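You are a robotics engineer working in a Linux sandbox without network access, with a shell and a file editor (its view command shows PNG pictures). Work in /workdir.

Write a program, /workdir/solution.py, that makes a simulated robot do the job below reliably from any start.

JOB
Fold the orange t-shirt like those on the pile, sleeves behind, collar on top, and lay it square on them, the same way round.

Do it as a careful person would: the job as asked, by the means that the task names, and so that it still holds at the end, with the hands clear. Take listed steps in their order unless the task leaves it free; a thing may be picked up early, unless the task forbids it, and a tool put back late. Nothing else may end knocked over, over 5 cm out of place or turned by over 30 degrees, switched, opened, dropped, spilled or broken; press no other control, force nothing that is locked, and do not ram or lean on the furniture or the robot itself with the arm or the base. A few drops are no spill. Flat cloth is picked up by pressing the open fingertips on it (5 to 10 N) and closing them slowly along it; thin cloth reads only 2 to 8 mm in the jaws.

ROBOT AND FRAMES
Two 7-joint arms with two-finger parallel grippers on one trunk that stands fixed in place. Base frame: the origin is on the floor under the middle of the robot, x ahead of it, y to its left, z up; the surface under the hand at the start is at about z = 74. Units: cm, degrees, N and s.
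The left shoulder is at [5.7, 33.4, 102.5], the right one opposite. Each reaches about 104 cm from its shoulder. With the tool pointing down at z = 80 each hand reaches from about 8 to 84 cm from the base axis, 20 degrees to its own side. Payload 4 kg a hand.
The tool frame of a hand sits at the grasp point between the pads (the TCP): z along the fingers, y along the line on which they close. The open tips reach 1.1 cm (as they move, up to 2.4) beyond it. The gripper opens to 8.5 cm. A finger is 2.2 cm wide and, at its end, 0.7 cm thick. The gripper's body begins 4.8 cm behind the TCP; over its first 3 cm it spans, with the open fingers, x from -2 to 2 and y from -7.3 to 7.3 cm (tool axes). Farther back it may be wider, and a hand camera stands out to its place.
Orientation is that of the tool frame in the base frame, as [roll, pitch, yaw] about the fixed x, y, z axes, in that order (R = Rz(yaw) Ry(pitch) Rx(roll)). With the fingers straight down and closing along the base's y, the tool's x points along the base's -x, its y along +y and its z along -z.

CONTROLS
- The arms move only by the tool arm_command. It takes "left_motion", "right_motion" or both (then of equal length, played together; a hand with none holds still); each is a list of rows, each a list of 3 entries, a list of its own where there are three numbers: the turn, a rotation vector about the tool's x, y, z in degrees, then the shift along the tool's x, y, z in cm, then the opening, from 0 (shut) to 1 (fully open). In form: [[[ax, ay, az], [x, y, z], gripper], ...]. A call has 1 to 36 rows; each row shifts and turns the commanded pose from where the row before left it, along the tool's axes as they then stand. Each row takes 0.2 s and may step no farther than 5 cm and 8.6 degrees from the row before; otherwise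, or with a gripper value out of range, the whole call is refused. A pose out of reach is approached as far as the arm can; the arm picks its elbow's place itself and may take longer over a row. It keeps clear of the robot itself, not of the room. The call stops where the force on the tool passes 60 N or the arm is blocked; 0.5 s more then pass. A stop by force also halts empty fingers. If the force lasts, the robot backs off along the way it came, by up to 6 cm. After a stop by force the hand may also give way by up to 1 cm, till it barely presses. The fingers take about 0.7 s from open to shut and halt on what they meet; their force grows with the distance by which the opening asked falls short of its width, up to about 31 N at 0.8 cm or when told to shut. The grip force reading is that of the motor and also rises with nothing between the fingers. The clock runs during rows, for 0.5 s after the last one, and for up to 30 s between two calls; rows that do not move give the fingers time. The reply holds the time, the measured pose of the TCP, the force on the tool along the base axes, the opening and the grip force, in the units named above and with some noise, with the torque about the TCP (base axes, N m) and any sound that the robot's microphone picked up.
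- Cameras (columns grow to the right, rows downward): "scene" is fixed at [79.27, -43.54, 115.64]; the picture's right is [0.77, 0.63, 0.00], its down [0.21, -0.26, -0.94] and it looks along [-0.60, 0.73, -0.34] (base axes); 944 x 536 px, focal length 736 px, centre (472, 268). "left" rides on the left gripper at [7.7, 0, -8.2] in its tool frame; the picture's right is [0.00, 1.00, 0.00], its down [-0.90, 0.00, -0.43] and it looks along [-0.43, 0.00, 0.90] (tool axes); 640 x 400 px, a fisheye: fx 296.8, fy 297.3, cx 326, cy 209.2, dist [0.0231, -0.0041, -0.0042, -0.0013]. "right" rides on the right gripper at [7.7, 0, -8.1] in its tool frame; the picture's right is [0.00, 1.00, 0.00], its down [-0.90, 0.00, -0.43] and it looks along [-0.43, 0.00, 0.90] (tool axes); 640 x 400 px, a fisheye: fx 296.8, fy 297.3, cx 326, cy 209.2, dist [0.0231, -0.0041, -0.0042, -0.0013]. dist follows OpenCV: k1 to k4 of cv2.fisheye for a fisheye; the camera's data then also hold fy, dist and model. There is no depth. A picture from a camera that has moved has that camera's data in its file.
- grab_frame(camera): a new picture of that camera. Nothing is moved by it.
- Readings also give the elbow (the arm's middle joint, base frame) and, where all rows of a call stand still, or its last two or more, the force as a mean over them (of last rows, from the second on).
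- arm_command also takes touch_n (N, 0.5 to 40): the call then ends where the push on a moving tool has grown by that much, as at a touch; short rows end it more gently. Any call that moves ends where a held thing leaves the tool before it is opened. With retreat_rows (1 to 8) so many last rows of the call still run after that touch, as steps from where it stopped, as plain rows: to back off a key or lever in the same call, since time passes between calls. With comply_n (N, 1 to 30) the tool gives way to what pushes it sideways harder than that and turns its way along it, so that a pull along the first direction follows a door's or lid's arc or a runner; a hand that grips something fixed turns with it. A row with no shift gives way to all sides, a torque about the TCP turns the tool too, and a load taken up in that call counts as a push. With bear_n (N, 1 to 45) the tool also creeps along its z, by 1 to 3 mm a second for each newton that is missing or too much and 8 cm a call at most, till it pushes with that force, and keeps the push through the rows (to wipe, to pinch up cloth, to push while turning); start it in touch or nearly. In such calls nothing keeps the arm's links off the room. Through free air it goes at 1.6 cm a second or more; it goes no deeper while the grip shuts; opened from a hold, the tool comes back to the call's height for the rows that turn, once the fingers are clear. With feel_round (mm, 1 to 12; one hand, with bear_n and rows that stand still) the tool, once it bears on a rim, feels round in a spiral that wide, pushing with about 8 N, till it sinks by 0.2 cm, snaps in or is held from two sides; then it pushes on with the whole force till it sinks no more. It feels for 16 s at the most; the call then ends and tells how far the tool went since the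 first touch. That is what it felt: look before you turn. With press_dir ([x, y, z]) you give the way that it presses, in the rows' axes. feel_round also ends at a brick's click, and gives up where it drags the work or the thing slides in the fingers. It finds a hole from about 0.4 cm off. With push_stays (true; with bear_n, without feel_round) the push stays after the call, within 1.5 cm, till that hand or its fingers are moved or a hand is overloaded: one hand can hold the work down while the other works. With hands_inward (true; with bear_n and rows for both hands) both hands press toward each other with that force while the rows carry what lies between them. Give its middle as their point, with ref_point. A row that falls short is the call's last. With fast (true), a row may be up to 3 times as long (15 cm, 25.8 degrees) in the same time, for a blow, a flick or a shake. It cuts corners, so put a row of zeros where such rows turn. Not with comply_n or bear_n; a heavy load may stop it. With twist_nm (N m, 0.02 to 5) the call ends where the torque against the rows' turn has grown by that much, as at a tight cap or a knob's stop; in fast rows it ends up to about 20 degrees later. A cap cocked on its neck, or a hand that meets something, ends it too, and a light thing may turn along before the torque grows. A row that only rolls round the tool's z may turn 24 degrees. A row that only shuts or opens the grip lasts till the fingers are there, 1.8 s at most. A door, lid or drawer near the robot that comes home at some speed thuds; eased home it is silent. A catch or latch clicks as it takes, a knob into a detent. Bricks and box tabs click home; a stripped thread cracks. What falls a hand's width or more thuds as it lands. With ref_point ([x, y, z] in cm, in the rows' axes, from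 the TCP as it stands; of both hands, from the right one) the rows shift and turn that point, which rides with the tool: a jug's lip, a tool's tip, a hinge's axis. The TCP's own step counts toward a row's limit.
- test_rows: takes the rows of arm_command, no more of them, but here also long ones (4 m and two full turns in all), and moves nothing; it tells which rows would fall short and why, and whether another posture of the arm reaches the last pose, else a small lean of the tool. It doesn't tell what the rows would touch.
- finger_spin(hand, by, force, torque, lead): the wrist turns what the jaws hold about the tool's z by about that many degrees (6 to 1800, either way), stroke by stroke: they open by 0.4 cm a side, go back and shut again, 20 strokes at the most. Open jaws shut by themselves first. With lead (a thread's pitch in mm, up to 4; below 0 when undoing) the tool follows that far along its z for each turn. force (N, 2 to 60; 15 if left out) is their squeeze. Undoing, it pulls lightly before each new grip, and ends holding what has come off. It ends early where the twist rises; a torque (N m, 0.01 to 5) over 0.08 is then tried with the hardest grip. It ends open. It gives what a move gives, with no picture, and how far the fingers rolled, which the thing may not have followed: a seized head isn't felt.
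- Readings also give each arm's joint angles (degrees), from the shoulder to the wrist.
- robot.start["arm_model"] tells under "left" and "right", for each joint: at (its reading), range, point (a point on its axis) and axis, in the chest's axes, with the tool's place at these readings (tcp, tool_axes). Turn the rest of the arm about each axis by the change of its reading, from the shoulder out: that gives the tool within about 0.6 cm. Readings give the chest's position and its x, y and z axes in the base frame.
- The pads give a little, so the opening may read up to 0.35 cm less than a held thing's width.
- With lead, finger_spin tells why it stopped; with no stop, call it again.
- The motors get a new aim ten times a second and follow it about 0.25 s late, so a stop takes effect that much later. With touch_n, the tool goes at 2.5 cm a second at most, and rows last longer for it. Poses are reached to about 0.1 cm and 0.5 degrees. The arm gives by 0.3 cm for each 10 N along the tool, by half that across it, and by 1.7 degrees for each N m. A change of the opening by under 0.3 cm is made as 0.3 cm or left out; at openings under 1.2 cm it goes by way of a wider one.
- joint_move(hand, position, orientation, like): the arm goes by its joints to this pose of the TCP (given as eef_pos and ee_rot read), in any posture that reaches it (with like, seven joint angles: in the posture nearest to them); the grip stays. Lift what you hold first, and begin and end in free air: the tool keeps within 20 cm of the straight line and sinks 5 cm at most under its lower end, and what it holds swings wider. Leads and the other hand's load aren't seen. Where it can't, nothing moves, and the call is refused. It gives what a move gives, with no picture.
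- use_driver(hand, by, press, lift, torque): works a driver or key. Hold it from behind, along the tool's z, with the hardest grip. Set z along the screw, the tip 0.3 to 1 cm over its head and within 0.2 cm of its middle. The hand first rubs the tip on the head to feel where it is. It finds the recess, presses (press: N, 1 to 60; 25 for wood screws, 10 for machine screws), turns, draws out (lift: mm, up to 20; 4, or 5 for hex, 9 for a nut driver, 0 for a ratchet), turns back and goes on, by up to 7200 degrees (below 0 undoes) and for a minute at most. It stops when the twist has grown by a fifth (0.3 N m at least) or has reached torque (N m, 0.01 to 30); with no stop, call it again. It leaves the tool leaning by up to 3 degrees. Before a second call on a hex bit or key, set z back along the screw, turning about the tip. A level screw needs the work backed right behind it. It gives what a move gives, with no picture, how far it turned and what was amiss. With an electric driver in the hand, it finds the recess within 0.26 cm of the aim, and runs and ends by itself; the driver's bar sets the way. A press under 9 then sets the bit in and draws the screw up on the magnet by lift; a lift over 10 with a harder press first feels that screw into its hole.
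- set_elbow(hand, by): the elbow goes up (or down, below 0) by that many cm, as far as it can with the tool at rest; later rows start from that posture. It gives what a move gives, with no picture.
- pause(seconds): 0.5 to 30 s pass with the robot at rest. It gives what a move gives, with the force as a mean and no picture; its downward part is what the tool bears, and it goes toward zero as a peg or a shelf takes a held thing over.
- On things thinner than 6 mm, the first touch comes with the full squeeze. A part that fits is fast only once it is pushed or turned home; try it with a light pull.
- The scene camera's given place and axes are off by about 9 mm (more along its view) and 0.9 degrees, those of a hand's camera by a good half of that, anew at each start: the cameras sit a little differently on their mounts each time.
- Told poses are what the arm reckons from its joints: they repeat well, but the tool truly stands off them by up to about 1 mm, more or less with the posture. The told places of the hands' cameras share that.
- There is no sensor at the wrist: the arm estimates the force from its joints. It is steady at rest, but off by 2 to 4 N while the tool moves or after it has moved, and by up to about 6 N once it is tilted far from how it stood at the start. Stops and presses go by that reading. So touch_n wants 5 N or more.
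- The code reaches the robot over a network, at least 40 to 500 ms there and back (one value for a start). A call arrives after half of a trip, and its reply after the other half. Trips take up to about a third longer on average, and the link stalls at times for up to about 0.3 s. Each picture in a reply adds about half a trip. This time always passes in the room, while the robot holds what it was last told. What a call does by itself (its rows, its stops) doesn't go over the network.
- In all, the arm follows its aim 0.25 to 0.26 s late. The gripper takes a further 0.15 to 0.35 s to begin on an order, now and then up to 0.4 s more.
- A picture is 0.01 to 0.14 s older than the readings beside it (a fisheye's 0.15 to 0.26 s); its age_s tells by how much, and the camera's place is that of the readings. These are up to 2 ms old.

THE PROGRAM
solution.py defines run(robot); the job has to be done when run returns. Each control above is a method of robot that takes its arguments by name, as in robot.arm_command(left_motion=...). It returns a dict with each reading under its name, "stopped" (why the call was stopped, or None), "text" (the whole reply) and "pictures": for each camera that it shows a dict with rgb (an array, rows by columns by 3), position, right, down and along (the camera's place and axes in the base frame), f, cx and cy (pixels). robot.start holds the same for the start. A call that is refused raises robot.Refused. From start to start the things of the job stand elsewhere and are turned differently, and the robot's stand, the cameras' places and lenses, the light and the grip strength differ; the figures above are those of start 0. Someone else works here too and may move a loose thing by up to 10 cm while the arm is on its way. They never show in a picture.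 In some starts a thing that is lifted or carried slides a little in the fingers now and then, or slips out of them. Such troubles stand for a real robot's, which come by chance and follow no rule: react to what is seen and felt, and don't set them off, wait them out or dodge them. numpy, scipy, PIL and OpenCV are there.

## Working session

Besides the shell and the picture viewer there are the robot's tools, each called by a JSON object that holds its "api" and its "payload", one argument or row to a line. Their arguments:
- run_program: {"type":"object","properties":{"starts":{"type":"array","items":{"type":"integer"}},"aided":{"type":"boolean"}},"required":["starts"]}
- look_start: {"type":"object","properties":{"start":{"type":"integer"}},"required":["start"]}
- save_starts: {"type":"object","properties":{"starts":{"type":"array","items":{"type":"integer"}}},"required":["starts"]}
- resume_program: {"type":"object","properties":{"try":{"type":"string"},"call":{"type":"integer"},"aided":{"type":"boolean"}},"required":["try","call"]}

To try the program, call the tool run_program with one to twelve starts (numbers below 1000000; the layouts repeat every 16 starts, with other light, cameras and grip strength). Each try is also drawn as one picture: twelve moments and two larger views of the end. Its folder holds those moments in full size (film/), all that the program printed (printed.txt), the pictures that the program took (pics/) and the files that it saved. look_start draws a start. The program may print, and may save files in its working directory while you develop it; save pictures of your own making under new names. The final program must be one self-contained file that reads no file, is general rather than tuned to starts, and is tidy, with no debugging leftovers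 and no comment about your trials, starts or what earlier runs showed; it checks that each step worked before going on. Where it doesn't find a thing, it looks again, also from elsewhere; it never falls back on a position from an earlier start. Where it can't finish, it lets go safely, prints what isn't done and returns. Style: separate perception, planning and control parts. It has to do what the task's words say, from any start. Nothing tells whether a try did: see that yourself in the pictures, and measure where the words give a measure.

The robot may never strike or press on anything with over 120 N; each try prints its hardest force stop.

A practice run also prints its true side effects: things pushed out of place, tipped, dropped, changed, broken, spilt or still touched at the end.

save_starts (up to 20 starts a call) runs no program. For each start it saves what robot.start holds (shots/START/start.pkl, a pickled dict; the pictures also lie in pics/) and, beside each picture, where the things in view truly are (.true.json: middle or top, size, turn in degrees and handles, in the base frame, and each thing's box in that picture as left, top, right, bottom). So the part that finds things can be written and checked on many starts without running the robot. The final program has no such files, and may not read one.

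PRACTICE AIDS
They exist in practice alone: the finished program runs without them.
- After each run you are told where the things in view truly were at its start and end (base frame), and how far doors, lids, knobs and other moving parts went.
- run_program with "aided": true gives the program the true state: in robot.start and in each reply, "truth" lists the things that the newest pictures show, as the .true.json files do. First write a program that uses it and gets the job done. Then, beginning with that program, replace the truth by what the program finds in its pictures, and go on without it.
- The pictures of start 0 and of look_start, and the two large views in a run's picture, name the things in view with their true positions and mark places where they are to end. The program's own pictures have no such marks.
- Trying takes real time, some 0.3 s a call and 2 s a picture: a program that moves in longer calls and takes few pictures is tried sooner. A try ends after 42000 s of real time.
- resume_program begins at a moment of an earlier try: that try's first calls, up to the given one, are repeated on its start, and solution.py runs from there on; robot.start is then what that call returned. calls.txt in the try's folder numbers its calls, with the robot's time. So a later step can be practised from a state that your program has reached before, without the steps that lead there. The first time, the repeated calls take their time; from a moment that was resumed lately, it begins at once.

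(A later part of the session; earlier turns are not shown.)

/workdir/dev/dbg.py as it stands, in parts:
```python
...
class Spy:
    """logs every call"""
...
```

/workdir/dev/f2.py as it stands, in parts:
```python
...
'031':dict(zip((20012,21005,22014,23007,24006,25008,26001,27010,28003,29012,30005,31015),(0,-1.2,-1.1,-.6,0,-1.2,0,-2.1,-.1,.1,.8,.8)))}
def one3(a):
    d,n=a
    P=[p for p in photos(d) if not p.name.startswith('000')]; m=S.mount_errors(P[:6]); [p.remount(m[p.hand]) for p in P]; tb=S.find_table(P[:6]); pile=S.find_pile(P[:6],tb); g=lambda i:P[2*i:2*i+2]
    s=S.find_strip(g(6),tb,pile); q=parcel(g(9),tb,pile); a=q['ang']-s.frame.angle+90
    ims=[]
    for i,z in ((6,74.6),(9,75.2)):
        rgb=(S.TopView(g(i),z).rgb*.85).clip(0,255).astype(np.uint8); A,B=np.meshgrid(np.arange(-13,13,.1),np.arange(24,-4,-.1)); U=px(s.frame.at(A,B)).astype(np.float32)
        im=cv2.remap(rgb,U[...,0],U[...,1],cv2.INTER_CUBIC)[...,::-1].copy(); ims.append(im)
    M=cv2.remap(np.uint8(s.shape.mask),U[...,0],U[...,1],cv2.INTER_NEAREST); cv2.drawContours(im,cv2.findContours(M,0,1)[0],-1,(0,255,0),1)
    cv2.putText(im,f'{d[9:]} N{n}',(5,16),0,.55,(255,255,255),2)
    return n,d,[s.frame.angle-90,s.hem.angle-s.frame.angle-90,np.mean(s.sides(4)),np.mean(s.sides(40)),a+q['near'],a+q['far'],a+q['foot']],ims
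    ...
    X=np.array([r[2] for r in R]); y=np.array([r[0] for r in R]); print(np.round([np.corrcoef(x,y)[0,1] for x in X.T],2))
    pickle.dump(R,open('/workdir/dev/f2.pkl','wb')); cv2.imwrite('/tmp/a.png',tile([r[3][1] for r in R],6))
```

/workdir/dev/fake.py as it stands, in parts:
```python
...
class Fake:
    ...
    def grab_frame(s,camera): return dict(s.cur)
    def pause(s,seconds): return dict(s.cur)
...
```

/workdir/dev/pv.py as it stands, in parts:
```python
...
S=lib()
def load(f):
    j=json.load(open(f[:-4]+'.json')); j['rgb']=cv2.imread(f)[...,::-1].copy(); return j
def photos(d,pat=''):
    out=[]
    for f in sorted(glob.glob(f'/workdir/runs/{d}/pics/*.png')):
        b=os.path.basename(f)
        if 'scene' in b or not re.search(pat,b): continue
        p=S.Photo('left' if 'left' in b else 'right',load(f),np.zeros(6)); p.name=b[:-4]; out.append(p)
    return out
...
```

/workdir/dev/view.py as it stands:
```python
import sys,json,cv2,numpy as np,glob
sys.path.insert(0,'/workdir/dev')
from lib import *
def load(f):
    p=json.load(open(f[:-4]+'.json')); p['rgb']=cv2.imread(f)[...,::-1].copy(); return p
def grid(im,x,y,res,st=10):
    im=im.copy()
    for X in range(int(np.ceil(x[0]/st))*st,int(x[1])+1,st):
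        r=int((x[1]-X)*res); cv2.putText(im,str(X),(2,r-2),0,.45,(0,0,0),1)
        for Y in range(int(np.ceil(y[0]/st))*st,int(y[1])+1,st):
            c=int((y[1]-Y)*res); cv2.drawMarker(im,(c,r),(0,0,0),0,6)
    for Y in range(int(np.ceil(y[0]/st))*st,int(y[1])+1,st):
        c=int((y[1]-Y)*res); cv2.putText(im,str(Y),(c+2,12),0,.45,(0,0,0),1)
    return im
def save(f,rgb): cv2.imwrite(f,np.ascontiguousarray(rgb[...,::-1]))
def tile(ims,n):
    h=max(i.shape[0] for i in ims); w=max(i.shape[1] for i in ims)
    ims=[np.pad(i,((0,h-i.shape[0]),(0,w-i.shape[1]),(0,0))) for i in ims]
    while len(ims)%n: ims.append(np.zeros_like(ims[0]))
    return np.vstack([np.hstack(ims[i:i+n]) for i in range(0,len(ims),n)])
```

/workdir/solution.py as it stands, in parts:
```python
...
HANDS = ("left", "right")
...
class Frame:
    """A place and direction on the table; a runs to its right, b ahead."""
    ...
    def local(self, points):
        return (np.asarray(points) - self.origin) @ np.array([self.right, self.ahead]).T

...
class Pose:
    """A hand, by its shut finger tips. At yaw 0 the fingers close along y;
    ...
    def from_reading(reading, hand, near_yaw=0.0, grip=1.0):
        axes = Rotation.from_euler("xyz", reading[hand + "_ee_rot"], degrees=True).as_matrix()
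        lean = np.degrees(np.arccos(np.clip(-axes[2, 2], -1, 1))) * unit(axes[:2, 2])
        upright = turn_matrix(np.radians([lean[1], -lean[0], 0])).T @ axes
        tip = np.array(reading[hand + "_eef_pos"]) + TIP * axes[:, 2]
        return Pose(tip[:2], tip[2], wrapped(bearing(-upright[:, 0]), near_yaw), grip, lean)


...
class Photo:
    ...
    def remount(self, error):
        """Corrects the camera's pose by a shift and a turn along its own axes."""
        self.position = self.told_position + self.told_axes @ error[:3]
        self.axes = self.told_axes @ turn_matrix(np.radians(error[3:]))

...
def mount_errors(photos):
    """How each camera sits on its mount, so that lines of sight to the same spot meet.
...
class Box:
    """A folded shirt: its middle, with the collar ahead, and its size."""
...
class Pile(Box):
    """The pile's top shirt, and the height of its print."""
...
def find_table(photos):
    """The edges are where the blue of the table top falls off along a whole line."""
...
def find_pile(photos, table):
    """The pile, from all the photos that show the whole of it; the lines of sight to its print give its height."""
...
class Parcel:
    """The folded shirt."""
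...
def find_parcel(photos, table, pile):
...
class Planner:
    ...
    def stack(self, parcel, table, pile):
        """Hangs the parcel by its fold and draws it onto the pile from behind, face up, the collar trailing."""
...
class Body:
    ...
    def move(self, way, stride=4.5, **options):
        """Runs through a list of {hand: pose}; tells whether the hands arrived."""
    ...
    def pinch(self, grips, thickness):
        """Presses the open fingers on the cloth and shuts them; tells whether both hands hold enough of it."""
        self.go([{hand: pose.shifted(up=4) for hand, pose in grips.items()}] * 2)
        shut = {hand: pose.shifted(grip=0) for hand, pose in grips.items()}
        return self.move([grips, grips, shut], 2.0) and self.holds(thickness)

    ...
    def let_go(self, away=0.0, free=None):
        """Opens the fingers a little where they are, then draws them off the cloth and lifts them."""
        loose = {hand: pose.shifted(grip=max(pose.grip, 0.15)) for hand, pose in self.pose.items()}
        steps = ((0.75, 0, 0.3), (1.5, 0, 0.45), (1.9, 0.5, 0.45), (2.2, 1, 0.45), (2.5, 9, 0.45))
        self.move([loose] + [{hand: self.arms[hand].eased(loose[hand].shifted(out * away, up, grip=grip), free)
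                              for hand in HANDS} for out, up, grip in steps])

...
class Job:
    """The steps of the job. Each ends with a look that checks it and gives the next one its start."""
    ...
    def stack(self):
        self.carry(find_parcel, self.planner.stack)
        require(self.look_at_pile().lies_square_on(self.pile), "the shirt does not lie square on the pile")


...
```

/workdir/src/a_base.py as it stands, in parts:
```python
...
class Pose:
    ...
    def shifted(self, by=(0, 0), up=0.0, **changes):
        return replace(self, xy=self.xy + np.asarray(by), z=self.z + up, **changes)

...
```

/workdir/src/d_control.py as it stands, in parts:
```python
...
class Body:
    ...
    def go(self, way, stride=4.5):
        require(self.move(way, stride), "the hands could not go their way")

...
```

View /tmp/a.png

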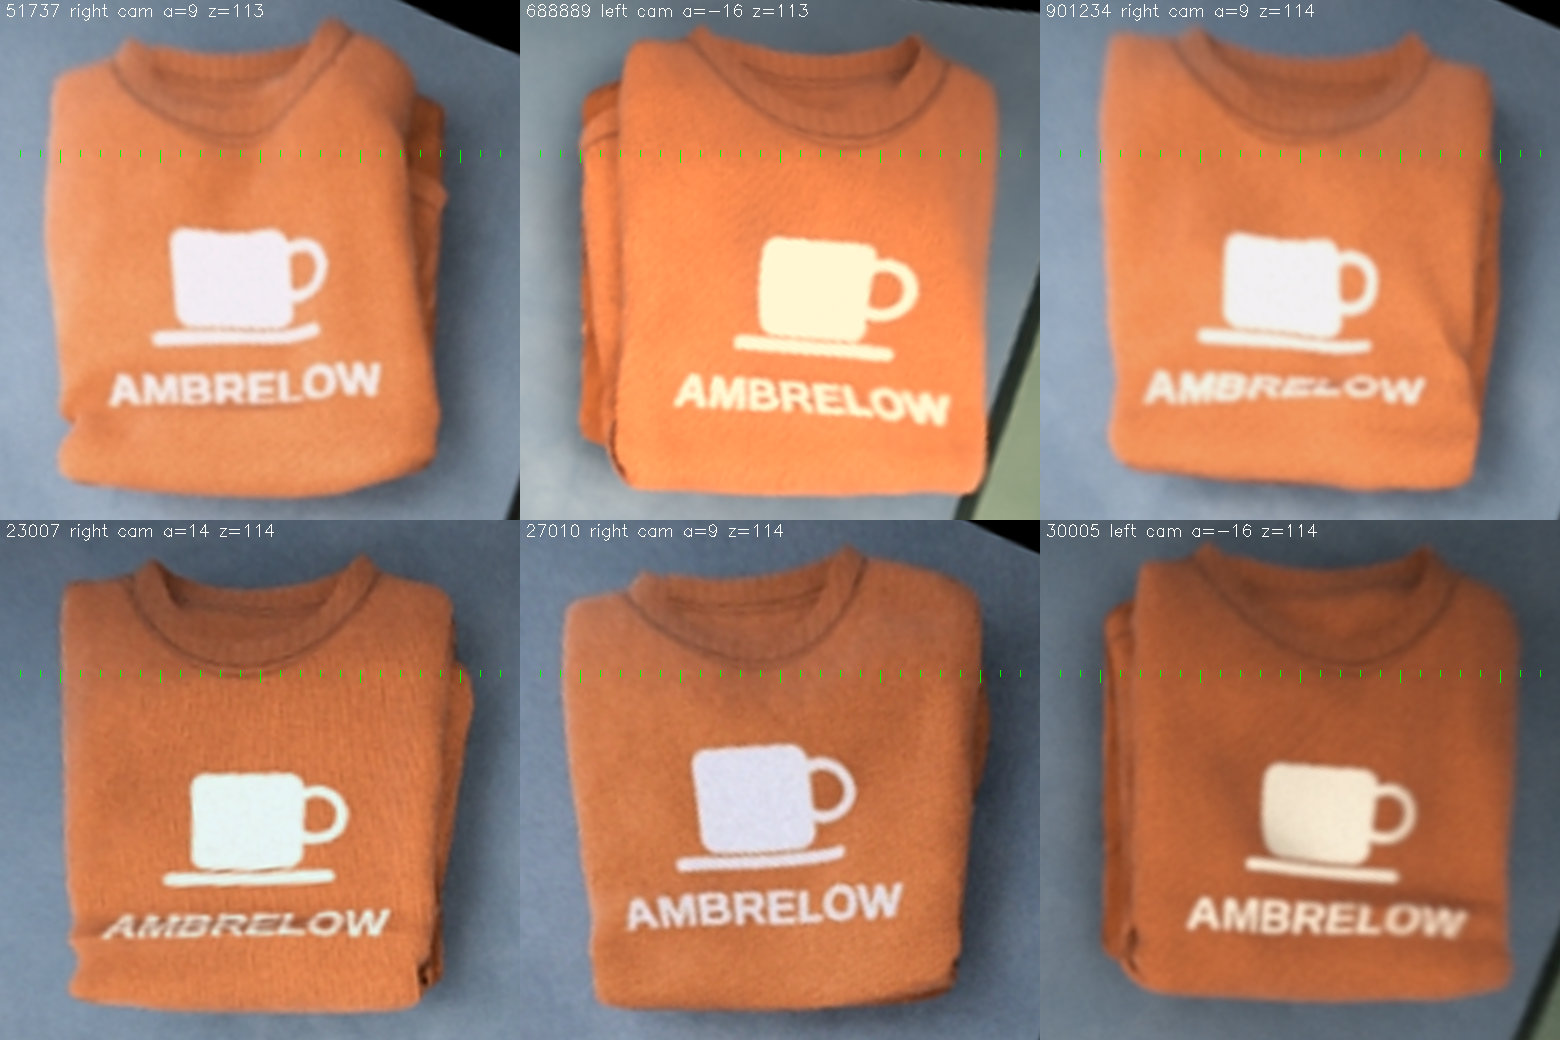

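```bash
cd /workdir && python3 - <<'E'
t=open('dev/f2.py').read()
a=t.index("N={"); b=t.index("def one3")
t=t[:a]+"N={'034':dict(zip((40328,51737,63914,77291,184653,250766,333335,419274,576483,688889,742150,901234),(-.5,-1.7,-.8,-.9,-1.6,-1.8,.2,-.2,.3,1.4,-.6,-.1)))}\n"+t[b:]
t=t.replace("f2.pkl","f3.pkl").replace("tile([r[3][1] for r in R],6)","tile([np.vstack(r[3]) for r in R],6)")
open('dev/f3.py','w').write(t)
E
python3 dev/f3.py
```

```text
N dir | ang hem mid4 mid40 near far foot
-1.8 250766 [-0.4, 2.6, 0.2, 1.0, 2.0, 1.7, 1.8]
-1.7 51737 [0.3, 5.2, -0.1, 0.4, 1.9, 2.3, 3.0]
-1.6 184653 [-0.0, 5.9, 0.2, 0.8, 4.8, 4.1, 2.5]
-0.9 77291 [-0.6, 5.1, 0.1, 0.4, 6.1, 6.7, 5.9]
-0.8 63914 [-0.0, 4.5, 0.1, 0.8, 2.0, 3.9, 0.0]
-0.6 742150 [0.6, 6.6, 0.1, 1.0, 5.2, 5.0, 4.5]
-0.5 40328 [-0.4, 6.0, -0.3, 0.1, 2.3, 3.3, 1.5]
-0.2 419274 [0.1, 4.6, -0.0, 0.8, 4.7, 2.8, 1.2]
-0.1 901234 [0.6, 3.0, 0.3, 1.1, 5.4, 6.9, 4.0]
0.2 333335 [-1.0, 6.1, -0.3, -0.0, 5.3, 2.7, 3.5]
0.3 576483 [-0.5, 4.4, 0.4, 0.4, 3.8, 3.0, 1.1]
1.4 688889 [-0.0, 6.6, -0.2, 0.2, 7.4, 4.5, 3.3]
[-0.12  0.32 -0.18 -0.44  0.64  0.22  0.05]
```

View /tmp/a.png

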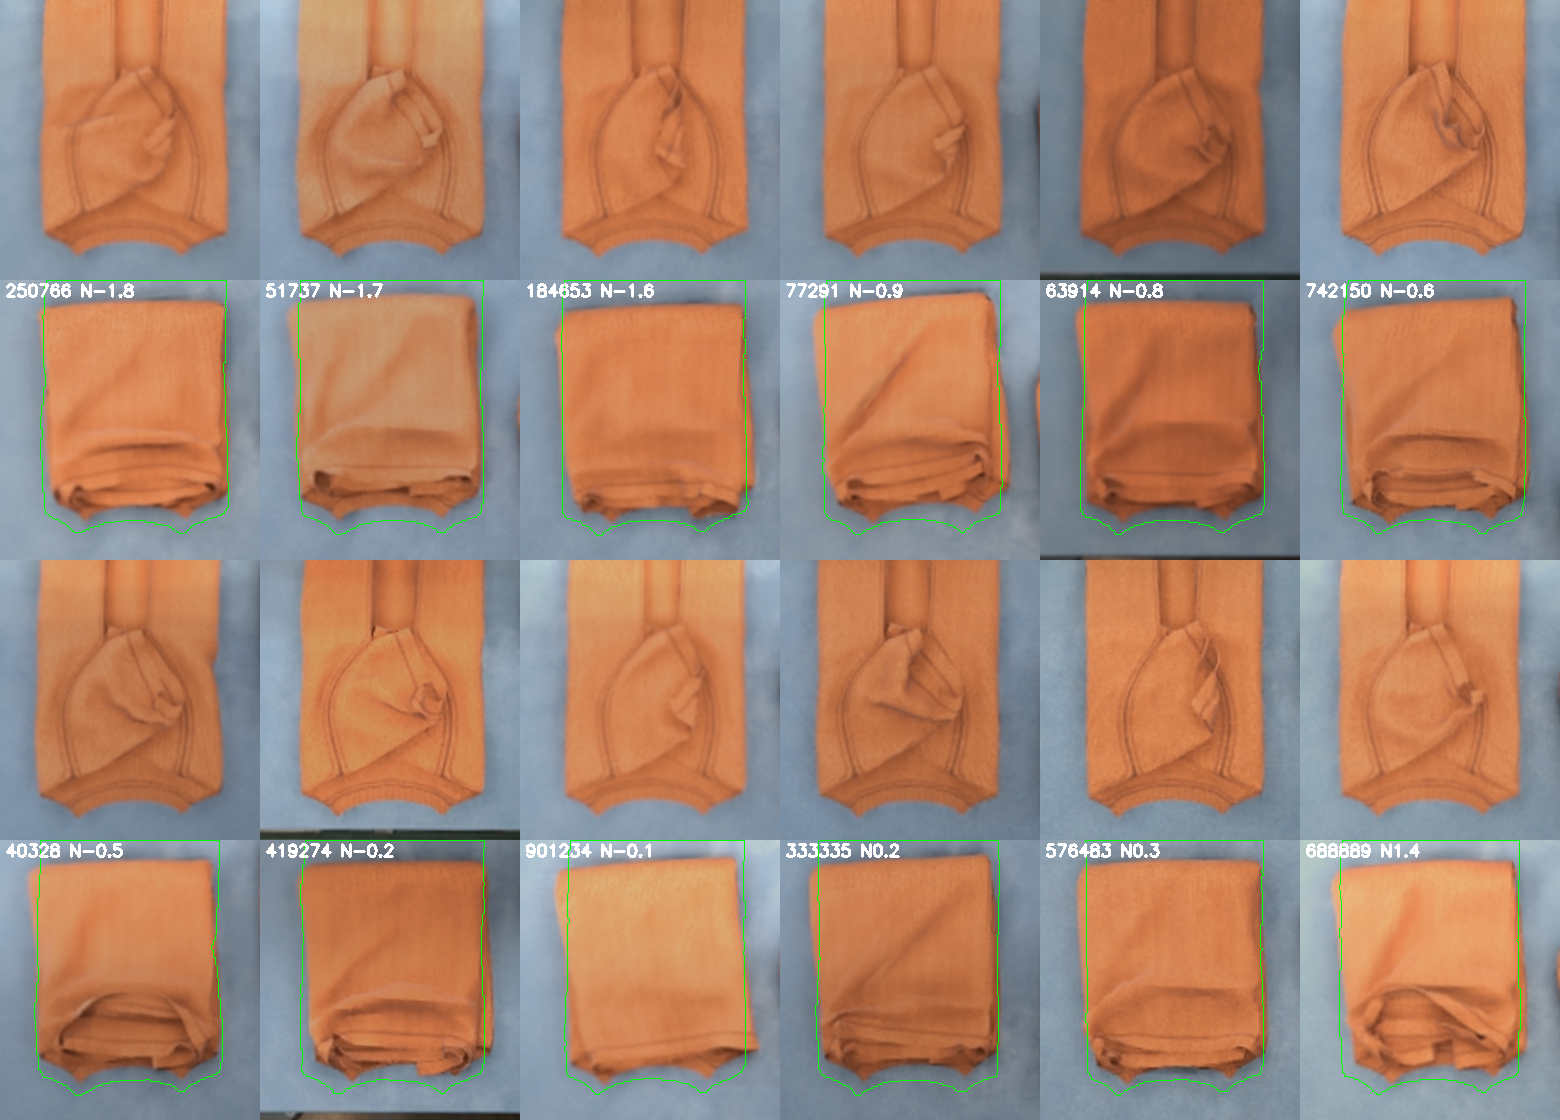

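```bash
cd /workdir && cat > dev/mk3.py <<'E'
"""mk3.py experiment.py try... : a build to resume at call 67 of these tries (before the last pinch)"""
import sys,pickle; sys.path.insert(0,'/workdir/dev')
from pv import *
C='/workdir/dev/seen.pkl'; K=pickle.load(open(C,'rb')) if os.path.exists(C) else {}
for d in sys.argv[2:]:
    if d in K: continue
    P=[p for p in photos(d) if not p.name.startswith('000')]; m=S.mount_errors(P[:6]); [p.remount(m[p.hand]) for p in P]; tb=S.find_table(P[:6]); p=S.find_pile(P[16:18],tb); q=S.find_parcel(P[18:20],tb,p).box
    K[d]=[[float(v) for v in (*b.frame.origin,b.frame.angle,b.width,b.length,p.top)] for b in (q,p)]
pickle.dump(K,open(C,'wb'))
t=''.join(open(f).read() for f in sorted(glob.glob('/workdir/src/[a-d]_*.py')))
open('/workdir/solution.py','w').write(t+open('/workdir/dev/dbg.py').read()+f'\nSEEN={[K[d] for d in sys.argv[2:]]}\n'+open(sys.argv[1]).read())
E
head -12 dev/pv.py; cat > dev/r7.py <<'E'
def r1(*v): return str(np.round(np.hstack(v),1).tolist()).replace(' ','')
def run(robot):
  try:
    R=Spy(robot); job=Job(R); b=job.body; C=[]
    for q,p in SEEN:
        pile=Pile(Frame(np.array(p[:2]),p[2]),*p[3:]); box=Box(Frame(np.array(q[:2]),q[2]),*q[3:5]); C.append((job.planner.stack(Parcel(None,box),None,pile),pile))
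    mid=lambda P:(P['left'].tip+P['right'].tip)/2
    c,pile=min(C,key=lambda c:np.linalg.norm((mid(c[0].grips)-mid(b.pose))[:2]))
    for h in HANDS: b.pose[h]=Pose.from_reading(robot.start,h,c.grips[h].yaw,1)
    def show(tag,cam='left'):
        R.grab_frame(camera=cam); t=R.truth['shirt']; m=mid(b.pose); f=Frame(m[:2],b.pose['left'].yaw-90)
        print(tag,*[r1(f.local(p[:2]),p[2]-m[2]) for p in [t['neck']]+t['own_corners'][:2]],[b.reading[h+'_width'] for h in HANDS])
    show('before'); b.pinch(c.grips,.3); show('pinched')
    for i,j in ((0,4),(4,12),(12,13),(13,14),(14,15),(15,18)):
        b.move(c.way[i:j]+[c.way[j-1]]*(5*(i==0)),c.stride); R.grab_frame(camera='scene'); show(j)
    b.let_go(c.away,c.free)
  except Exception:
    import traceback; print(traceback.format_exc())
E
python3 dev/mk3.py dev/r7.py 034_start51737 034_start688889 031_start27010; python3 -c "
import pickle;print(pickle.load(open('/workdir/dev/seen.pkl','rb')))"
```

```text
import sys,glob,json,re,os,pickle,numpy as np,cv2,types
def lib():
    m=types.ModuleType('sol'); sys.modules['sol']=m
    exec(compile(''.join(open(f).read() for f in sorted(glob.glob('/workdir/src/[a-d]_*.py'))),'sol','exec'),m.__dict__); return m
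S=lib()
def load(f):
    j=json.load(open(f[:-4]+'.json')); j['rgb']=cv2.imread(f)[...,::-1].copy(); return j
def photos(d,pat=''):
    out=[]
    for f in sorted(glob.glob(f'/workdir/runs/{d}/pics/*.png')):
        b=os.path.basename(f)
        if 'scene' in b or not re.search(pat,b): continue
{'034_start51737': [[41.92642357472613, -8.378342896336322, -87.3600742300086, 18.20911416097173, 22.06717638627903, 77.97222787263426], [66.73481607341918, -12.655636247115375, 19.19128075063163, 17.707233753972822, 21.603222762538433, 77.97222787263426]], '034_start688889': [[42.67856999049843, -8.976037445711926, -85.13309241550046, 18.057233435965276, 21.712543130002402, 77.87206886753535], [66.9846614518088, -12.629782587776704, 19.280280824229152, 17.789258933460033, 21.758882289355974, 77.87206886753535]], '031_start27010': [[47.034508584219644, -8.636217579444205, -86.59817002709048, 17.847800192531274, 22.005158905010944, 77.59913140806344], [71.56833307099485, -11.921379232847597, 19.469568857635426, 17.814022176129008, 21.779774355615515, 77.59913140806344]]}
```

{"api": "resume_program", "payload": {
  "try": "034_start51737",
  "call": 67,
  "aided": true
}}

```text
start 51737: the program ran to its end; ended at 176 s after 23 calls; force stops 0; side effects: none; picture: runs/035_start51737/film.png
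truly, at the start (base frame, cm): orange t-shirt middle [34.5, 4.4, 74.9], its own corners (two of the hem, then the upper outer ends) [[37.2, 6.2, 74.8], [44.1, 14.7, 75.5], [44.7, -17.3, 74.1], [43.9, 12.0, 74.8]], the middle of its top edge [46.6, 8.5, 74.2], 46% lying open; h letter block middle [48.6, -38.0, 77.1], turned -99.0 degrees; folded orange t-shirt middle [67.2, -12.7, 77.1], turned -71.0 degrees; o letter block middle [40.8, -38.0, 77.1], turned -109.0 degrees; folded orange t-shirt middle [68.1, -11.7, 75.0], turned -74.0 degrees; e letter block middle [48.6, -45.5, 77.1], turned -95.0 degrees; w letter block middle [33.0, -38.0, 77.1], turned -88.0 degrees; r letter block middle [40.8, -45.5, 77.1], turned 83.0 degrees; p letter block middle [33.0, -45.5, 77.1], turned -75.0 degrees; e letter block middle [48.6, -53.0, 77.1], turned -83.0 degrees; r letter block middle [40.8, -53.0, 77.1], turned -82.0 degrees; stepped sign base middle [59.0, -53.0, 78.1], turned -90.0 degrees; yellow bar towel middle [65.6, 50.1, 74.4], its own corners [[60.9, 68.7, 74.1], [68.0, 55.1, 74.3], [67.6, 42.0, 74.3], [60.7, 62.0, 74.2]], 44% lying open
truly, at the end (base frame, cm): orange t-shirt middle [65.8, -12.9, 79.6], its own corners (two of the hem, then the upper outer ends) [[72.2, -6.7, 78.5], [74.4, -16.1, 78.9], [68.7, -7.2, 80.6], [70.3, -15.2, 80.0]], the middle of its top edge [76.9, -8.4, 78.3], 30% lying open; folded orange t-shirt middle [67.2, -12.7, 77.1], turned -71.0 degrees; h letter block middle [48.6, -38.0, 77.1], turned -99.0 degrees; folded orange t-shirt middle [68.1, -11.7, 75.0], turned -74.0 degrees; o letter block middle [40.8, -38.0, 77.1], turned -109.0 degrees; e letter block middle [48.6, -45.5, 77.1], turned -95.0 degrees; stepped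 sign base middle [59.0, -53.0, 78.1], turned -90.0 degrees; leaflet middle [80.9, -53.0, 87.3], turned -90.0 degrees
before [-0.4,-19.7,-13.1] [-0.7,-18.1,-12.9] [3.0,-19.0,-12.9] [8.51, 8.51]
pinched [0.2,-18.7,-0.0] [-0.6,-16.9,0.2] [3.5,-17.9,0.2] [0.78, 0.63]
4 [-0.7,0.8,-20.5] [-3.1,-1.3,-18.1] [5.3,-2.1,-18.3] [0.67, 0.59]
12 [-0.7,2.0,-20.2] [-3.0,-0.2,-18.1] [5.5,-0.9,-18.7] [0.67, 0.59]
13 [-0.7,1.9,-20.3] [-3.0,-0.4,-18.1] [5.4,-1.1,-18.7] [0.67, 0.59]
14 [-0.6,3.9,-20.1] [-3.5,0.2,-18.1] [5.7,-0.8,-18.0] [0.63, 0.59]
15 [-0.5,10.2,-16.9] [-3.6,6.2,-14.1] [5.8,5.1,-13.8] [0.63, 0.59]
18 [-0.5,19.2,-2.3] [-3.7,15.5,-2.0] [5.8,14.4,-1.5] [0.67, 0.59]
```

{"api": "resume_program", "payload": {
  "try": "034_start688889",
  "call": 67,
  "aided": true
}}

```text
start 688889: the program ran to its end; ended at 195 s after 23 calls; force stops 0; side effects: none; picture: runs/036_start688889/film.png
truly, at the start (base frame, cm): orange t-shirt middle [34.5, 4.4, 74.9], its own corners (two of the hem, then the upper outer ends) [[37.2, 6.2, 74.8], [44.1, 14.7, 75.5], [44.7, -17.3, 74.1], [43.9, 12.0, 74.8]], the middle of its top edge [46.6, 8.5, 74.2], 46% lying open; h letter block middle [48.6, -38.0, 77.1], turned -99.0 degrees; o letter block middle [40.8, -38.0, 77.1], turned -109.0 degrees; folded orange t-shirt middle [67.2, -12.7, 77.1], turned -71.0 degrees; folded orange t-shirt middle [68.1, -11.7, 75.0], turned -74.0 degrees; e letter block middle [48.6, -45.5, 77.1], turned -95.0 degrees; w letter block middle [33.0, -38.0, 77.1], turned -88.0 degrees; r letter block middle [40.8, -45.5, 77.1], turned 83.0 degrees; p letter block middle [33.0, -45.5, 77.1], turned -75.0 degrees; e letter block middle [48.6, -53.0, 77.1], turned -83.0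 degrees; r letter block middle [40.8, -53.0, 77.1], turned -82.0 degrees; stepped sign base middle [59.0, -53.0, 78.1], turned -90.0 degrees; e letter block middle [33.0, -53.0, 77.1], turned 96.0 degrees; yellow bar towel middle [65.6, 50.1, 74.4], its own corners [[60.9, 68.7, 74.1], [68.0, 55.1, 74.3], [67.6, 42.0, 74.3], [60.7, 62.0, 74.2]], 44% lying open; t letter block middle [48.6, -60.5, 77.1], turned -92.0 degrees
truly, at the end (base frame, cm): orange t-shirt middle [66.0, -13.2, 79.6], its own corners (two of the hem, then the upper outer ends) [[71.8, -5.4, 78.8], [76.3, -14.2, 78.9], [70.7, -8.8, 79.8], [70.0, -15.8, 80.0]], the middle of its top edge [77.4, -10.0, 78.3], 29% lying open; folded orange t-shirt middle [67.2, -12.7, 77.1], turned -71.0 degrees; h letter block middle [48.6, -38.0, 77.1], turned -99.0 degrees; folded orange t-shirt middle [68.1, -11.7, 75.0], turned -74.0 degrees; o letter block middle [40.8, -38.0, 77.1], turned -109.0 degrees; e letter block middle [48.6, -45.5, 77.1], turned -95.0 degrees; r letter block middle [40.8, -45.5, 77.1], turned 83.0 degrees; w letter block middle [33.0, -38.0, 77.1], turned -88.0 degrees; stepped sign base middle [59.0, -53.0, 78.1], turned -90.0 degrees; e letter block middle [48.6, -53.0, 77.1], turned -83.0 degrees; p letter block middle [33.0, -45.5, 77.1], turned -75.0 degrees; r letter block middle [40.8, -53.0, 77.1], turned -82.0 degrees; leaflet middle [80.9, -53.0, 87.3], turned -90.0 degrees; t letter block middle [48.6, -60.5, 77.1], turned -92.0 degrees; e letter block middle [33.0, -53.0, 77.1], turned 96.0 degrees
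before [-0.2,-19.1,-13.0] [-1.9,-18.6,-12.8] [2.3,-19.9,-12.8] [8.51, 8.51]
pinched [0.2,-18.1,-0.0] [-1.9,-17.2,0.2] [2.7,-18.7,0.2] [0.67, 0.67]
4 [0.4,0.5,-20.0] [-4.9,-1.4,-17.7] [3.7,-1.4,-18.8] [0.64, 0.64]
12 [0.4,1.4,-20.0] [-4.9,-0.6,-18.1] [3.8,-0.5,-19.3] [0.64, 0.61]
13 [0.3,1.4,-20.0] [-5.0,-0.8,-18.1] [4.0,-0.7,-19.3] [0.64, 0.61]
14 [0.7,3.9,-19.8] [-4.8,0.4,-17.7] [4.0,2.9,-17.3] [0.64, 0.61]
15 [0.5,10.1,-16.8] [-4.9,6.4,-13.8] [4.3,7.2,-13.6] [0.64, 0.61]
18 [0.5,18.9,-2.2] [-5.2,15.1,-1.6] [4.5,16.5,-1.3] [0.64, 0.61]
```

{"api": "resume_program", "payload": {
  "try": "031_start27010",
  "call": 67,
  "aided": true
}}

```text
start 27010: the program ran to its end; ended at 207 s after 23 calls; force stops 0; side effects: none; picture: runs/037_start27010/film.png
truly, at the start (base frame, cm): orange t-shirt middle [38.0, -4.5, 74.9], its own corners (two of the hem, then the upper outer ends) [[40.8, -2.9, 74.8], [48.5, 4.9, 75.6], [46.0, -27.0, 74.1], [48.1, 2.2, 74.8]], the middle of its top edge [50.4, -1.4, 74.2], 46% lying open; folded orange t-shirt middle [71.8, -11.9, 77.1], turned -71.0 degrees; h letter block middle [53.6, -38.0, 77.1], turned -99.0 degrees; o letter block middle [45.8, -38.0, 77.1], turned -109.0 degrees; folded orange t-shirt middle [72.6, -11.0, 75.0], turned -73.0 degrees; w letter block middle [38.0, -38.0, 77.1], turned -88.0 degrees; e letter block middle [53.6, -45.5, 77.1], turned -95.0 degrees; r letter block middle [45.8, -45.5, 77.1], turned 83.0 degrees; p letter block middle [38.0, -45.5, 77.1], turned -75.0 degrees; e letter block middle [53.6, -53.0, 77.1], turned -83.0 degrees; r letter block middle [45.8, -53.0, 77.1], turned -82.0 degrees; stepped sign base middle [64.0, -53.0, 78.1], turned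 -90.0 degrees
truly, at the end (base frame, cm): orange t-shirt middle [70.7, -12.2, 79.4], its own corners (two of the hem, then the upper outer ends) [[77.2, -5.6, 78.8], [81.6, -17.2, 78.6], [75.9, -7.1, 80.2], [75.4, -13.5, 78.6]], the middle of its top edge [81.1, -6.8, 78.3], 30% lying open; folded orange t-shirt middle [71.8, -11.9, 77.1], turned -71.0 degrees; folded orange t-shirt middle [72.6, -11.0, 75.0], turned -73.0 degrees; h letter block middle [53.6, -38.0, 77.1], turned -99.0 degrees; o letter block middle [45.8, -38.0, 77.1], turned -109.0 degrees; e letter block middle [53.6, -45.5, 77.1], turned -95.0 degrees; r letter block middle [45.8, -45.5, 77.1], turned 83.0 degrees; w letter block middle [38.0, -38.0, 77.1], turned -88.0 degrees; stepped sign base middle [64.0, -53.0, 78.1], turned -90.0 degrees; e letter block middle [53.6, -53.0, 77.1], turned -83.0 degrees; p letter block middle [38.0, -45.5, 77.1], turned -75.0 degrees; r letter block middle [45.8, -53.0, 77.1], turned -82.0 degrees; leaflet middle [85.9, -53.0, 87.3], turned -90.0 degrees; e letter block middle [38.0, -53.0, 77.1], turned 96.0 degrees; t letter block middle [53.6, -60.5, 77.1], turned -92.0 degrees
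before [-0.7,-19.2,-13.0] [-1.6,-19.2,-12.7] [2.4,-19.7,-12.7] [8.52, 8.52]
pinched [-0.0,-18.4,-0.0] [-1.5,-18.0,0.3] [3.5,-18.5,0.3] [0.8, 0.44]
4 [-1.3,1.0,-20.5] [-3.8,-1.5,-18.2] [6.5,-2.1,-19.1] [0.64, 0.4]
12 [-1.1,2.0,-19.9] [-3.2,-0.8,-18.2] [7.6,-1.0,-19.7] [0.64, 0.4]
13 [-1.2,2.2,-20.0] [-3.3,-1.0,-18.2] [7.8,-1.3,-19.7] [0.64, 0.4]
14 [-1.0,3.8,-19.9] [-3.1,0.3,-17.3] [7.8,2.3,-18.4] [0.64, 0.4]
15 [-0.9,10.3,-16.8] [-3.3,6.1,-13.4] [8.0,7.8,-13.9] [0.64, 0.4]
18 [-1.5,19.1,-1.9] [-4.1,15.7,-1.4] [8.4,16.0,-1.5] [0.64, 0.4]
```

```bash
cd /workdir && python3 - <<'E'
import re,glob,ast,numpy as np
R=[]
for f in sorted(glob.glob('runs/02[2347]_*/log.txt')+glob.glob('runs/030_*/log.txt')):
    t=open(f).read(); r=re.search(r'RESULT.*neck (\[.*?\]).*own (\[.*\]\])',t)
    if not r: continue
    w=re.findall(r'pinch call \d+ \[\(([\d.]+), .*?\), \(([\d.]+),',t) or re.findall(r'pinch \w+ \[([\d.]+), ([\d.]+)',t)
    own=ast.literal_eval(r.group(2)); N=ast.literal_eval(r.group(1))[0]
    M=[re.findall(r' w([\d.]+)',l) for l in open(f.replace('log','moves'))]; M=[m for m in M if float(m[0])<1.3][-1]
    R.append((float(w[-1][0]),float(w[-1][1]),float(M[0]),float(M[1]),N,(own[0][0]+own[1][0])/2-N,f[5:-8]))
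R.sort(key=lambda r:min(r[:2]))
for r in R[:14]: print(*np.round(r[:6],2),r[6])
A=np.array([r[:6] for r in R]); print(len(R),np.percentile(A[:,:2].min(1),[5,10,25,50,75]),np.corrcoef(A[:,0]-A[:,1],A[:,4])[0,1],np.corrcoef(A[:,2]-A[:,3],A[:,4])[0,1],A[:,5].mean(),A[:,5].std())
E
```

```text
0.75 0.55 0.65 0.47 -0.3 0.3 024_start2
0.67 0.55 0.6 0.53 1.1 -0.95 024_start8
0.56 0.67 0.48 0.59 0.1 -1.05 022_start10
0.71 0.56 0.6 0.36 -0.4 0.35 030_start4
0.7 0.59 0.63 0.55 0.9 1.15 023_start11
0.71 0.59 0.68 0.56 -0.1 0.05 023_start3
0.64 0.59 0.59 0.53 -0.5 2.25 027_start10
0.78 0.59 0.7 0.55 0.1 0.55 027_start11
0.66 0.59 0.62 0.47 -1.3 1.65 027_start14
0.68 0.6 0.6 0.56 -1.5 1.4 027_start13
0.65 0.6 0.6 0.55 -0.4 -1.15 027_start8
0.68 0.6 0.65 0.55 -0.4 2.25 030_start2
0.65 0.61 0.61 0.58 0.5 0.15 024_start9
0.61 0.65 0.58 0.58 0.2 0.55 030_start6
59 [0.56  0.59  0.62  0.66  0.715] -0.05093854512909166 -0.11779854517758107 0.3423728813559322 1.2159885968787518
```

```bash
cd /workdir && python3 - <<'E'
t=open('dev/r7.py').read()
a=t.index("    show('before')"); b=t.index("    b.let_go")
open('dev/r8.py','w').write(t[:a]+"""    b.pinch(c.grips,.3); print([b.reading[h+'_width'] for h in HANDS])
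    b.move(c.way[:6],c.stride)
    for k in range(5): show(b.reading['t'],'right'); b.reading=R.pause(seconds=.5) if k==3 else b.reading
    b.move(c.way[11:],c.stride); show('end')
"""+t[b:])
E
python3 dev/mk3.py dev/r8.py 034_start51737 034_start688889 034_start250766 034_start184653
```

```text
(no output)
```

{"api": "resume_program", "payload": {
  "try": "034_start51737",
  "call": 67,
  "aided": true
}}

```text
start 51737: the program ran to its end; ended at 170 s after 12 calls; force stops 0; side effects: none; picture: runs/038_start51737/film.png
truly, at the start (base frame, cm): orange t-shirt middle [34.5, 4.4, 74.9], its own corners (two of the hem, then the upper outer ends) [[37.2, 6.2, 74.8], [44.1, 14.7, 75.5], [44.7, -17.3, 74.1], [43.9, 12.0, 74.8]], the middle of its top edge [46.6, 8.5, 74.2], 46% lying open; h letter block middle [48.6, -38.0, 77.1], turned -99.0 degrees; folded orange t-shirt middle [67.2, -12.7, 77.1], turned -71.0 degrees; o letter block middle [40.8, -38.0, 77.1], turned -109.0 degrees; folded orange t-shirt middle [68.1, -11.7, 75.0], turned -74.0 degrees; e letter block middle [48.6, -45.5, 77.1], turned -95.0 degrees; w letter block middle [33.0, -38.0, 77.1], turned -88.0 degrees; r letter block middle [40.8, -45.5, 77.1], turned 83.0 degrees; p letter block middle [33.0, -45.5, 77.1], turned -75.0 degrees; e letter block middle [48.6, -53.0, 77.1], turned -83.0 degrees; r letter block middle [40.8, -53.0, 77.1], turned -82.0 degrees; stepped sign base middle [59.0, -53.0, 78.1], turned -90.0 degrees; yellow bar towel middle [65.6, 50.1, 74.4], its own corners [[60.9, 68.7, 74.1], [68.0, 55.1, 74.3], [67.6, 42.0, 74.3], [60.7, 62.0, 74.2]], 44% lying open
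truly, at the end (base frame, cm): orange t-shirt middle [64.8, -12.7, 79.6], its own corners (two of the hem, then the upper outer ends) [[71.7, -6.8, 78.6], [72.0, -15.2, 79.8], [67.3, -7.8, 80.9], [69.1, -14.7, 79.1]], the middle of its top edge [76.4, -7.4, 78.3], 29% lying open; folded orange t-shirt middle [67.2, -12.7, 77.1], turned -71.0 degrees; h letter block middle [48.6, -38.0, 77.1], turned -99.0 degrees; folded orange t-shirt middle [68.1, -11.7, 75.0], turned -74.0 degrees; o letter block middle [40.8, -38.0, 77.1], turned -109.0 degrees; e letter block middle [48.6, -45.5, 77.1], turned -95.0 degrees; stepped sign base middle [59.0, -53.0, 78.1], turned -90.0 degrees; leaflet middle [80.9, -53.0, 87.3], turned -90.0 degrees
[0.7, 0.78]
160.1 [-1.4,1.0,-20.1] [-3.1,-1.0,-17.9] [3.7,-1.5,-18.1] [0.67, 0.63]
160.1 [-1.4,2.9,-20.0] [-3.0,0.3,-17.9] [3.7,-0.3,-18.1] [0.67, 0.63]
160.1 [-1.3,1.0,-20.1] [-3.0,-1.0,-17.9] [3.7,-1.4,-18.1] [0.67, 0.63]
160.1 [-1.3,3.1,-20.0] [-2.9,0.4,-18.0] [3.8,-0.1,-18.1] [0.67, 0.63]
162.5 [-1.3,2.1,-20.1] [-3.0,-0.3,-18.0] [3.7,-0.7,-18.1] [0.67, 0.63]
end [-1.6,19.3,-2.3] [-3.9,15.0,-2.0] [4.2,12.3,-0.8] [0.67, 0.63]
```

{"api": "resume_program", "payload": {
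  "try": "034_start688889",
  "call": 67,
  "aided": true
}}

```text
start 688889: the program ran to its end; ended at 184 s after 12 calls; force stops 0; side effects: none; picture: runs/039_start688889/film.png
truly, at the start (base frame, cm): orange t-shirt middle [34.5, 4.4, 74.9], its own corners (two of the hem, then the upper outer ends) [[37.2, 6.2, 74.8], [44.1, 14.7, 75.5], [44.7, -17.3, 74.1], [43.9, 12.0, 74.8]], the middle of its top edge [46.6, 8.5, 74.2], 46% lying open; h letter block middle [48.6, -38.0, 77.1], turned -99.0 degrees; o letter block middle [40.8, -38.0, 77.1], turned -109.0 degrees; folded orange t-shirt middle [67.2, -12.7, 77.1], turned -71.0 degrees; folded orange t-shirt middle [68.1, -11.7, 75.0], turned -74.0 degrees; e letter block middle [48.6, -45.5, 77.1], turned -95.0 degrees; w letter block middle [33.0, -38.0, 77.1], turned -88.0 degrees; r letter block middle [40.8, -45.5, 77.1], turned 83.0 degrees; p letter block middle [33.0, -45.5, 77.1], turned -75.0 degrees; e letter block middle [48.6, -53.0, 77.1], turned -83.0 degrees; r letter block middle [40.8, -53.0, 77.1], turned -82.0 degrees; stepped sign base middle [59.0, -53.0, 78.1], turned -90.0 degrees; e letter block middle [33.0, -53.0, 77.1], turned 96.0 degrees; yellow bar towel middle [65.6, 50.1, 74.4], its own corners [[60.9, 68.7, 74.1], [68.0, 55.1, 74.3], [67.6, 42.0, 74.3], [60.7, 62.0, 74.2]], 44% lying open; t letter block middle [48.6, -60.5, 77.1], turned -92.0 degrees
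truly, at the end (base frame, cm): orange t-shirt middle [65.9, -13.3, 79.6], its own corners (two of the hem, then the upper outer ends) [[72.1, -5.5, 78.7], [75.9, -14.2, 79.1], [70.6, -8.6, 80.0], [69.8, -16.0, 80.2]], the middle of its top edge [77.3, -10.4, 78.3], 29% lying open; folded orange t-shirt middle [67.2, -12.7, 77.1], turned -71.0 degrees; h letter block middle [48.6, -38.0, 77.1], turned -99.0 degrees; folded orange t-shirt middle [68.1, -11.7, 75.0], turned -74.0 degrees; o letter block middle [40.8, -38.0, 77.1], turned -109.0 degrees; e letter block middle [48.6, -45.5, 77.1], turned -95.0 degrees; r letter block middle [40.8, -45.5, 77.1], turned 83.0 degrees; w letter block middle [33.0, -38.0, 77.1], turned -88.0 degrees; stepped sign base middle [59.0, -53.0, 78.1], turned -90.0 degrees; e letter block middle [48.6, -53.0, 77.1], turned -83.0 degrees; p letter block middle [33.0, -45.5, 77.1], turned -75.0 degrees; r letter block middle [40.8, -53.0, 77.1], turned -82.0 degrees; leaflet middle [80.9, -53.0, 87.3], turned -90.0 degrees; t letter block middle [48.6, -60.5, 77.1], turned -92.0 degrees; e letter block middle [33.0, -53.0, 77.1], turned 96.0 degrees
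[0.67, 0.67]
171.4 [0.4,2.7,-19.8] [-4.2,0.2,-18.1] [3.6,0.5,-19.3] [0.64, 0.64]
171.4 [0.3,2.2,-19.8] [-4.3,-0.1,-18.1] [3.6,0.2,-19.3] [0.64, 0.64]
171.4 [0.4,1.8,-19.9] [-4.3,-0.3,-18.1] [3.7,-0.3,-19.3] [0.64, 0.64]
171.4 [0.3,1.7,-19.9] [-4.2,-0.5,-18.1] [3.7,-0.5,-19.3] [0.64, 0.64]
175.4 [0.4,1.5,-19.9] [-4.3,-0.6,-18.1] [3.7,-0.5,-19.3] [0.64, 0.64]
end [0.7,18.9,-2.2] [-5.1,15.3,-1.7] [4.3,16.1,-1.3] [0.64, 0.64]
```

```bash
cd /workdir && python3 - <<'E'
t=open('dev/r7.py').read()
a=t.index("    show('before')"); b=t.index("    b.let_go")
open('dev/r9.py','w').write(t[:a]+"""    g=c.grips; b.go([{h:p.shifted(up=4) for h,p in g.items()}]*2); t0=b.reading['t']
    b.move([g]+[{h:p.shifted(grip=p.grip*s) for h,p in g.items()} for s in (1,.84,.68,.52,.36,0)],2.0); print([b.reading[h+'_width'] for h in HANDS],b.reading['t']-t0)
    b.move(c.way[:12],1.6); show('hung','right')
    b.move(c.way[11:],1.6); show('end')
"""+t[b:])
E
python3 dev/mk3.py dev/r9.py 034_start51737 034_start688889 034_start250766 034_start184653 031_start27010
```

```text
(no output)
```

{"api": "resume_program", "payload": {
  "try": "034_start51737",
  "call": 67,
  "aided": true
}}

```text
start 51737: the program ran to its end; ended at 176 s after 8 calls; force stops 0; side effects: none; picture: runs/040_start51737/film.png
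truly, at the start (base frame, cm): orange t-shirt middle [34.5, 4.4, 74.9], its own corners (two of the hem, then the upper outer ends) [[37.2, 6.2, 74.8], [44.1, 14.7, 75.5], [44.7, -17.3, 74.1], [43.9, 12.0, 74.8]], the middle of its top edge [46.6, 8.5, 74.2], 46% lying open; h letter block middle [48.6, -38.0, 77.1], turned -99.0 degrees; folded orange t-shirt middle [67.2, -12.7, 77.1], turned -71.0 degrees; o letter block middle [40.8, -38.0, 77.1], turned -109.0 degrees; folded orange t-shirt middle [68.1, -11.7, 75.0], turned -74.0 degrees; e letter block middle [48.6, -45.5, 77.1], turned -95.0 degrees; w letter block middle [33.0, -38.0, 77.1], turned -88.0 degrees; r letter block middle [40.8, -45.5, 77.1], turned 83.0 degrees; p letter block middle [33.0, -45.5, 77.1], turned -75.0 degrees; e letter block middle [48.6, -53.0, 77.1], turned -83.0 degrees; r letter block middle [40.8, -53.0, 77.1], turned -82.0 degrees; stepped sign base middle [59.0, -53.0, 78.1], turned -90.0 degrees; yellow bar towel middle [65.6, 50.1, 74.4], its own corners [[60.9, 68.7, 74.1], [68.0, 55.1, 74.3], [67.6, 42.0, 74.3], [60.7, 62.0, 74.2]], 44% lying open
truly, at the end (base frame, cm): orange t-shirt middle [65.2, -12.7, 79.6], its own corners (two of the hem, then the upper outer ends) [[72.0, -6.5, 78.6], [73.1, -15.0, 79.0], [67.6, -7.2, 80.7], [70.0, -14.6, 79.1]], the middle of its top edge [76.9, -7.6, 78.3], 29% lying open; folded orange t-shirt middle [67.2, -12.7, 77.1], turned -71.0 degrees; h letter block middle [48.6, -38.0, 77.1], turned -99.0 degrees; folded orange t-shirt middle [68.1, -11.7, 75.0], turned -74.0 degrees; o letter block middle [40.8, -38.0, 77.1], turned -109.0 degrees; e letter block middle [48.6, -45.5, 77.1], turned -95.0 degrees; stepped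 sign base middle [59.0, -53.0, 78.1], turned -90.0 degrees; leaflet middle [80.9, -53.0, 87.3], turned -90.0 degrees
[0.78, 0.7] 3.5
hung [-1.2,2.3,-20.2] [-3.1,-0.3,-18.0] [3.6,-1.0,-18.0] [0.67, 0.63]
end [-1.3,19.6,-2.3] [-4.1,15.4,-2.0] [4.3,13.5,-1.6] [0.67, 0.63]
```

{"api": "resume_program", "payload": {
  "try": "034_start688889",
  "call": 67,
  "aided": true
}}

```text
start 688889: the program ran to its end; ended at 195 s after 8 calls; force stops 0; side effects: none; picture: runs/041_start688889/film.png
truly, at the start (base frame, cm): orange t-shirt middle [34.5, 4.4, 74.9], its own corners (two of the hem, then the upper outer ends) [[37.2, 6.2, 74.8], [44.1, 14.7, 75.5], [44.7, -17.3, 74.1], [43.9, 12.0, 74.8]], the middle of its top edge [46.6, 8.5, 74.2], 46% lying open; h letter block middle [48.6, -38.0, 77.1], turned -99.0 degrees; o letter block middle [40.8, -38.0, 77.1], turned -109.0 degrees; folded orange t-shirt middle [67.2, -12.7, 77.1], turned -71.0 degrees; folded orange t-shirt middle [68.1, -11.7, 75.0], turned -74.0 degrees; e letter block middle [48.6, -45.5, 77.1], turned -95.0 degrees; w letter block middle [33.0, -38.0, 77.1], turned -88.0 degrees; r letter block middle [40.8, -45.5, 77.1], turned 83.0 degrees; p letter block middle [33.0, -45.5, 77.1], turned -75.0 degrees; e letter block middle [48.6, -53.0, 77.1], turned -83.0 degrees; r letter block middle [40.8, -53.0, 77.1], turned -82.0 degrees; stepped sign base middle [59.0, -53.0, 78.1], turned -90.0 degrees; e letter block middle [33.0, -53.0, 77.1], turned 96.0 degrees; yellow bar towel middle [65.6, 50.1, 74.4], its own corners [[60.9, 68.7, 74.1], [68.0, 55.1, 74.3], [67.6, 42.0, 74.3], [60.7, 62.0, 74.2]], 44% lying open; t letter block middle [48.6, -60.5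, 77.1], turned -92.0 degrees
truly, at the end (base frame, cm): orange t-shirt middle [66.3, -13.0, 79.6], its own corners (two of the hem, then the upper outer ends) [[72.3, -4.9, 78.9], [76.2, -13.8, 78.8], [70.8, -8.1, 79.9], [70.6, -15.4, 79.7]], the middle of its top edge [77.5, -9.6, 78.3], 29% lying open; folded orange t-shirt middle [67.2, -12.7, 77.1], turned -71.0 degrees; h letter block middle [48.6, -38.0, 77.1], turned -99.0 degrees; folded orange t-shirt middle [68.1, -11.7, 75.0], turned -74.0 degrees; o letter block middle [40.8, -38.0, 77.1], turned -109.0 degrees; e letter block middle [48.6, -45.5, 77.1], turned -95.0 degrees; r letter block middle [40.8, -45.5, 77.1], turned 83.0 degrees; w letter block middle [33.0, -38.0, 77.1], turned -88.0 degrees; stepped sign base middle [59.0, -53.0, 78.1], turned -90.0 degrees; e letter block middle [48.6, -53.0, 77.1], turned -83.0 degrees; p letter block middle [33.0, -45.5, 77.1], turned -75.0 degrees; r letter block middle [40.8, -53.0, 77.1], turned -82.0 degrees; leaflet middle [80.9, -53.0, 87.3], turned -90.0 degrees; t letter block middle [48.6, -60.5, 77.1], turned -92.0 degrees; e letter block middle [33.0, -53.0, 77.1], turned 96.0 degrees
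[0.72, 0.83] 10.199999999999989
hung [0.1,1.6,-20.0] [-4.7,-0.3,-18.1] [3.5,-0.5,-19.5] [0.64, 0.72]
end [0.6,19.0,-2.2] [-5.6,15.7,-1.5] [4.1,16.4,-1.6] [0.64, 0.72]
```

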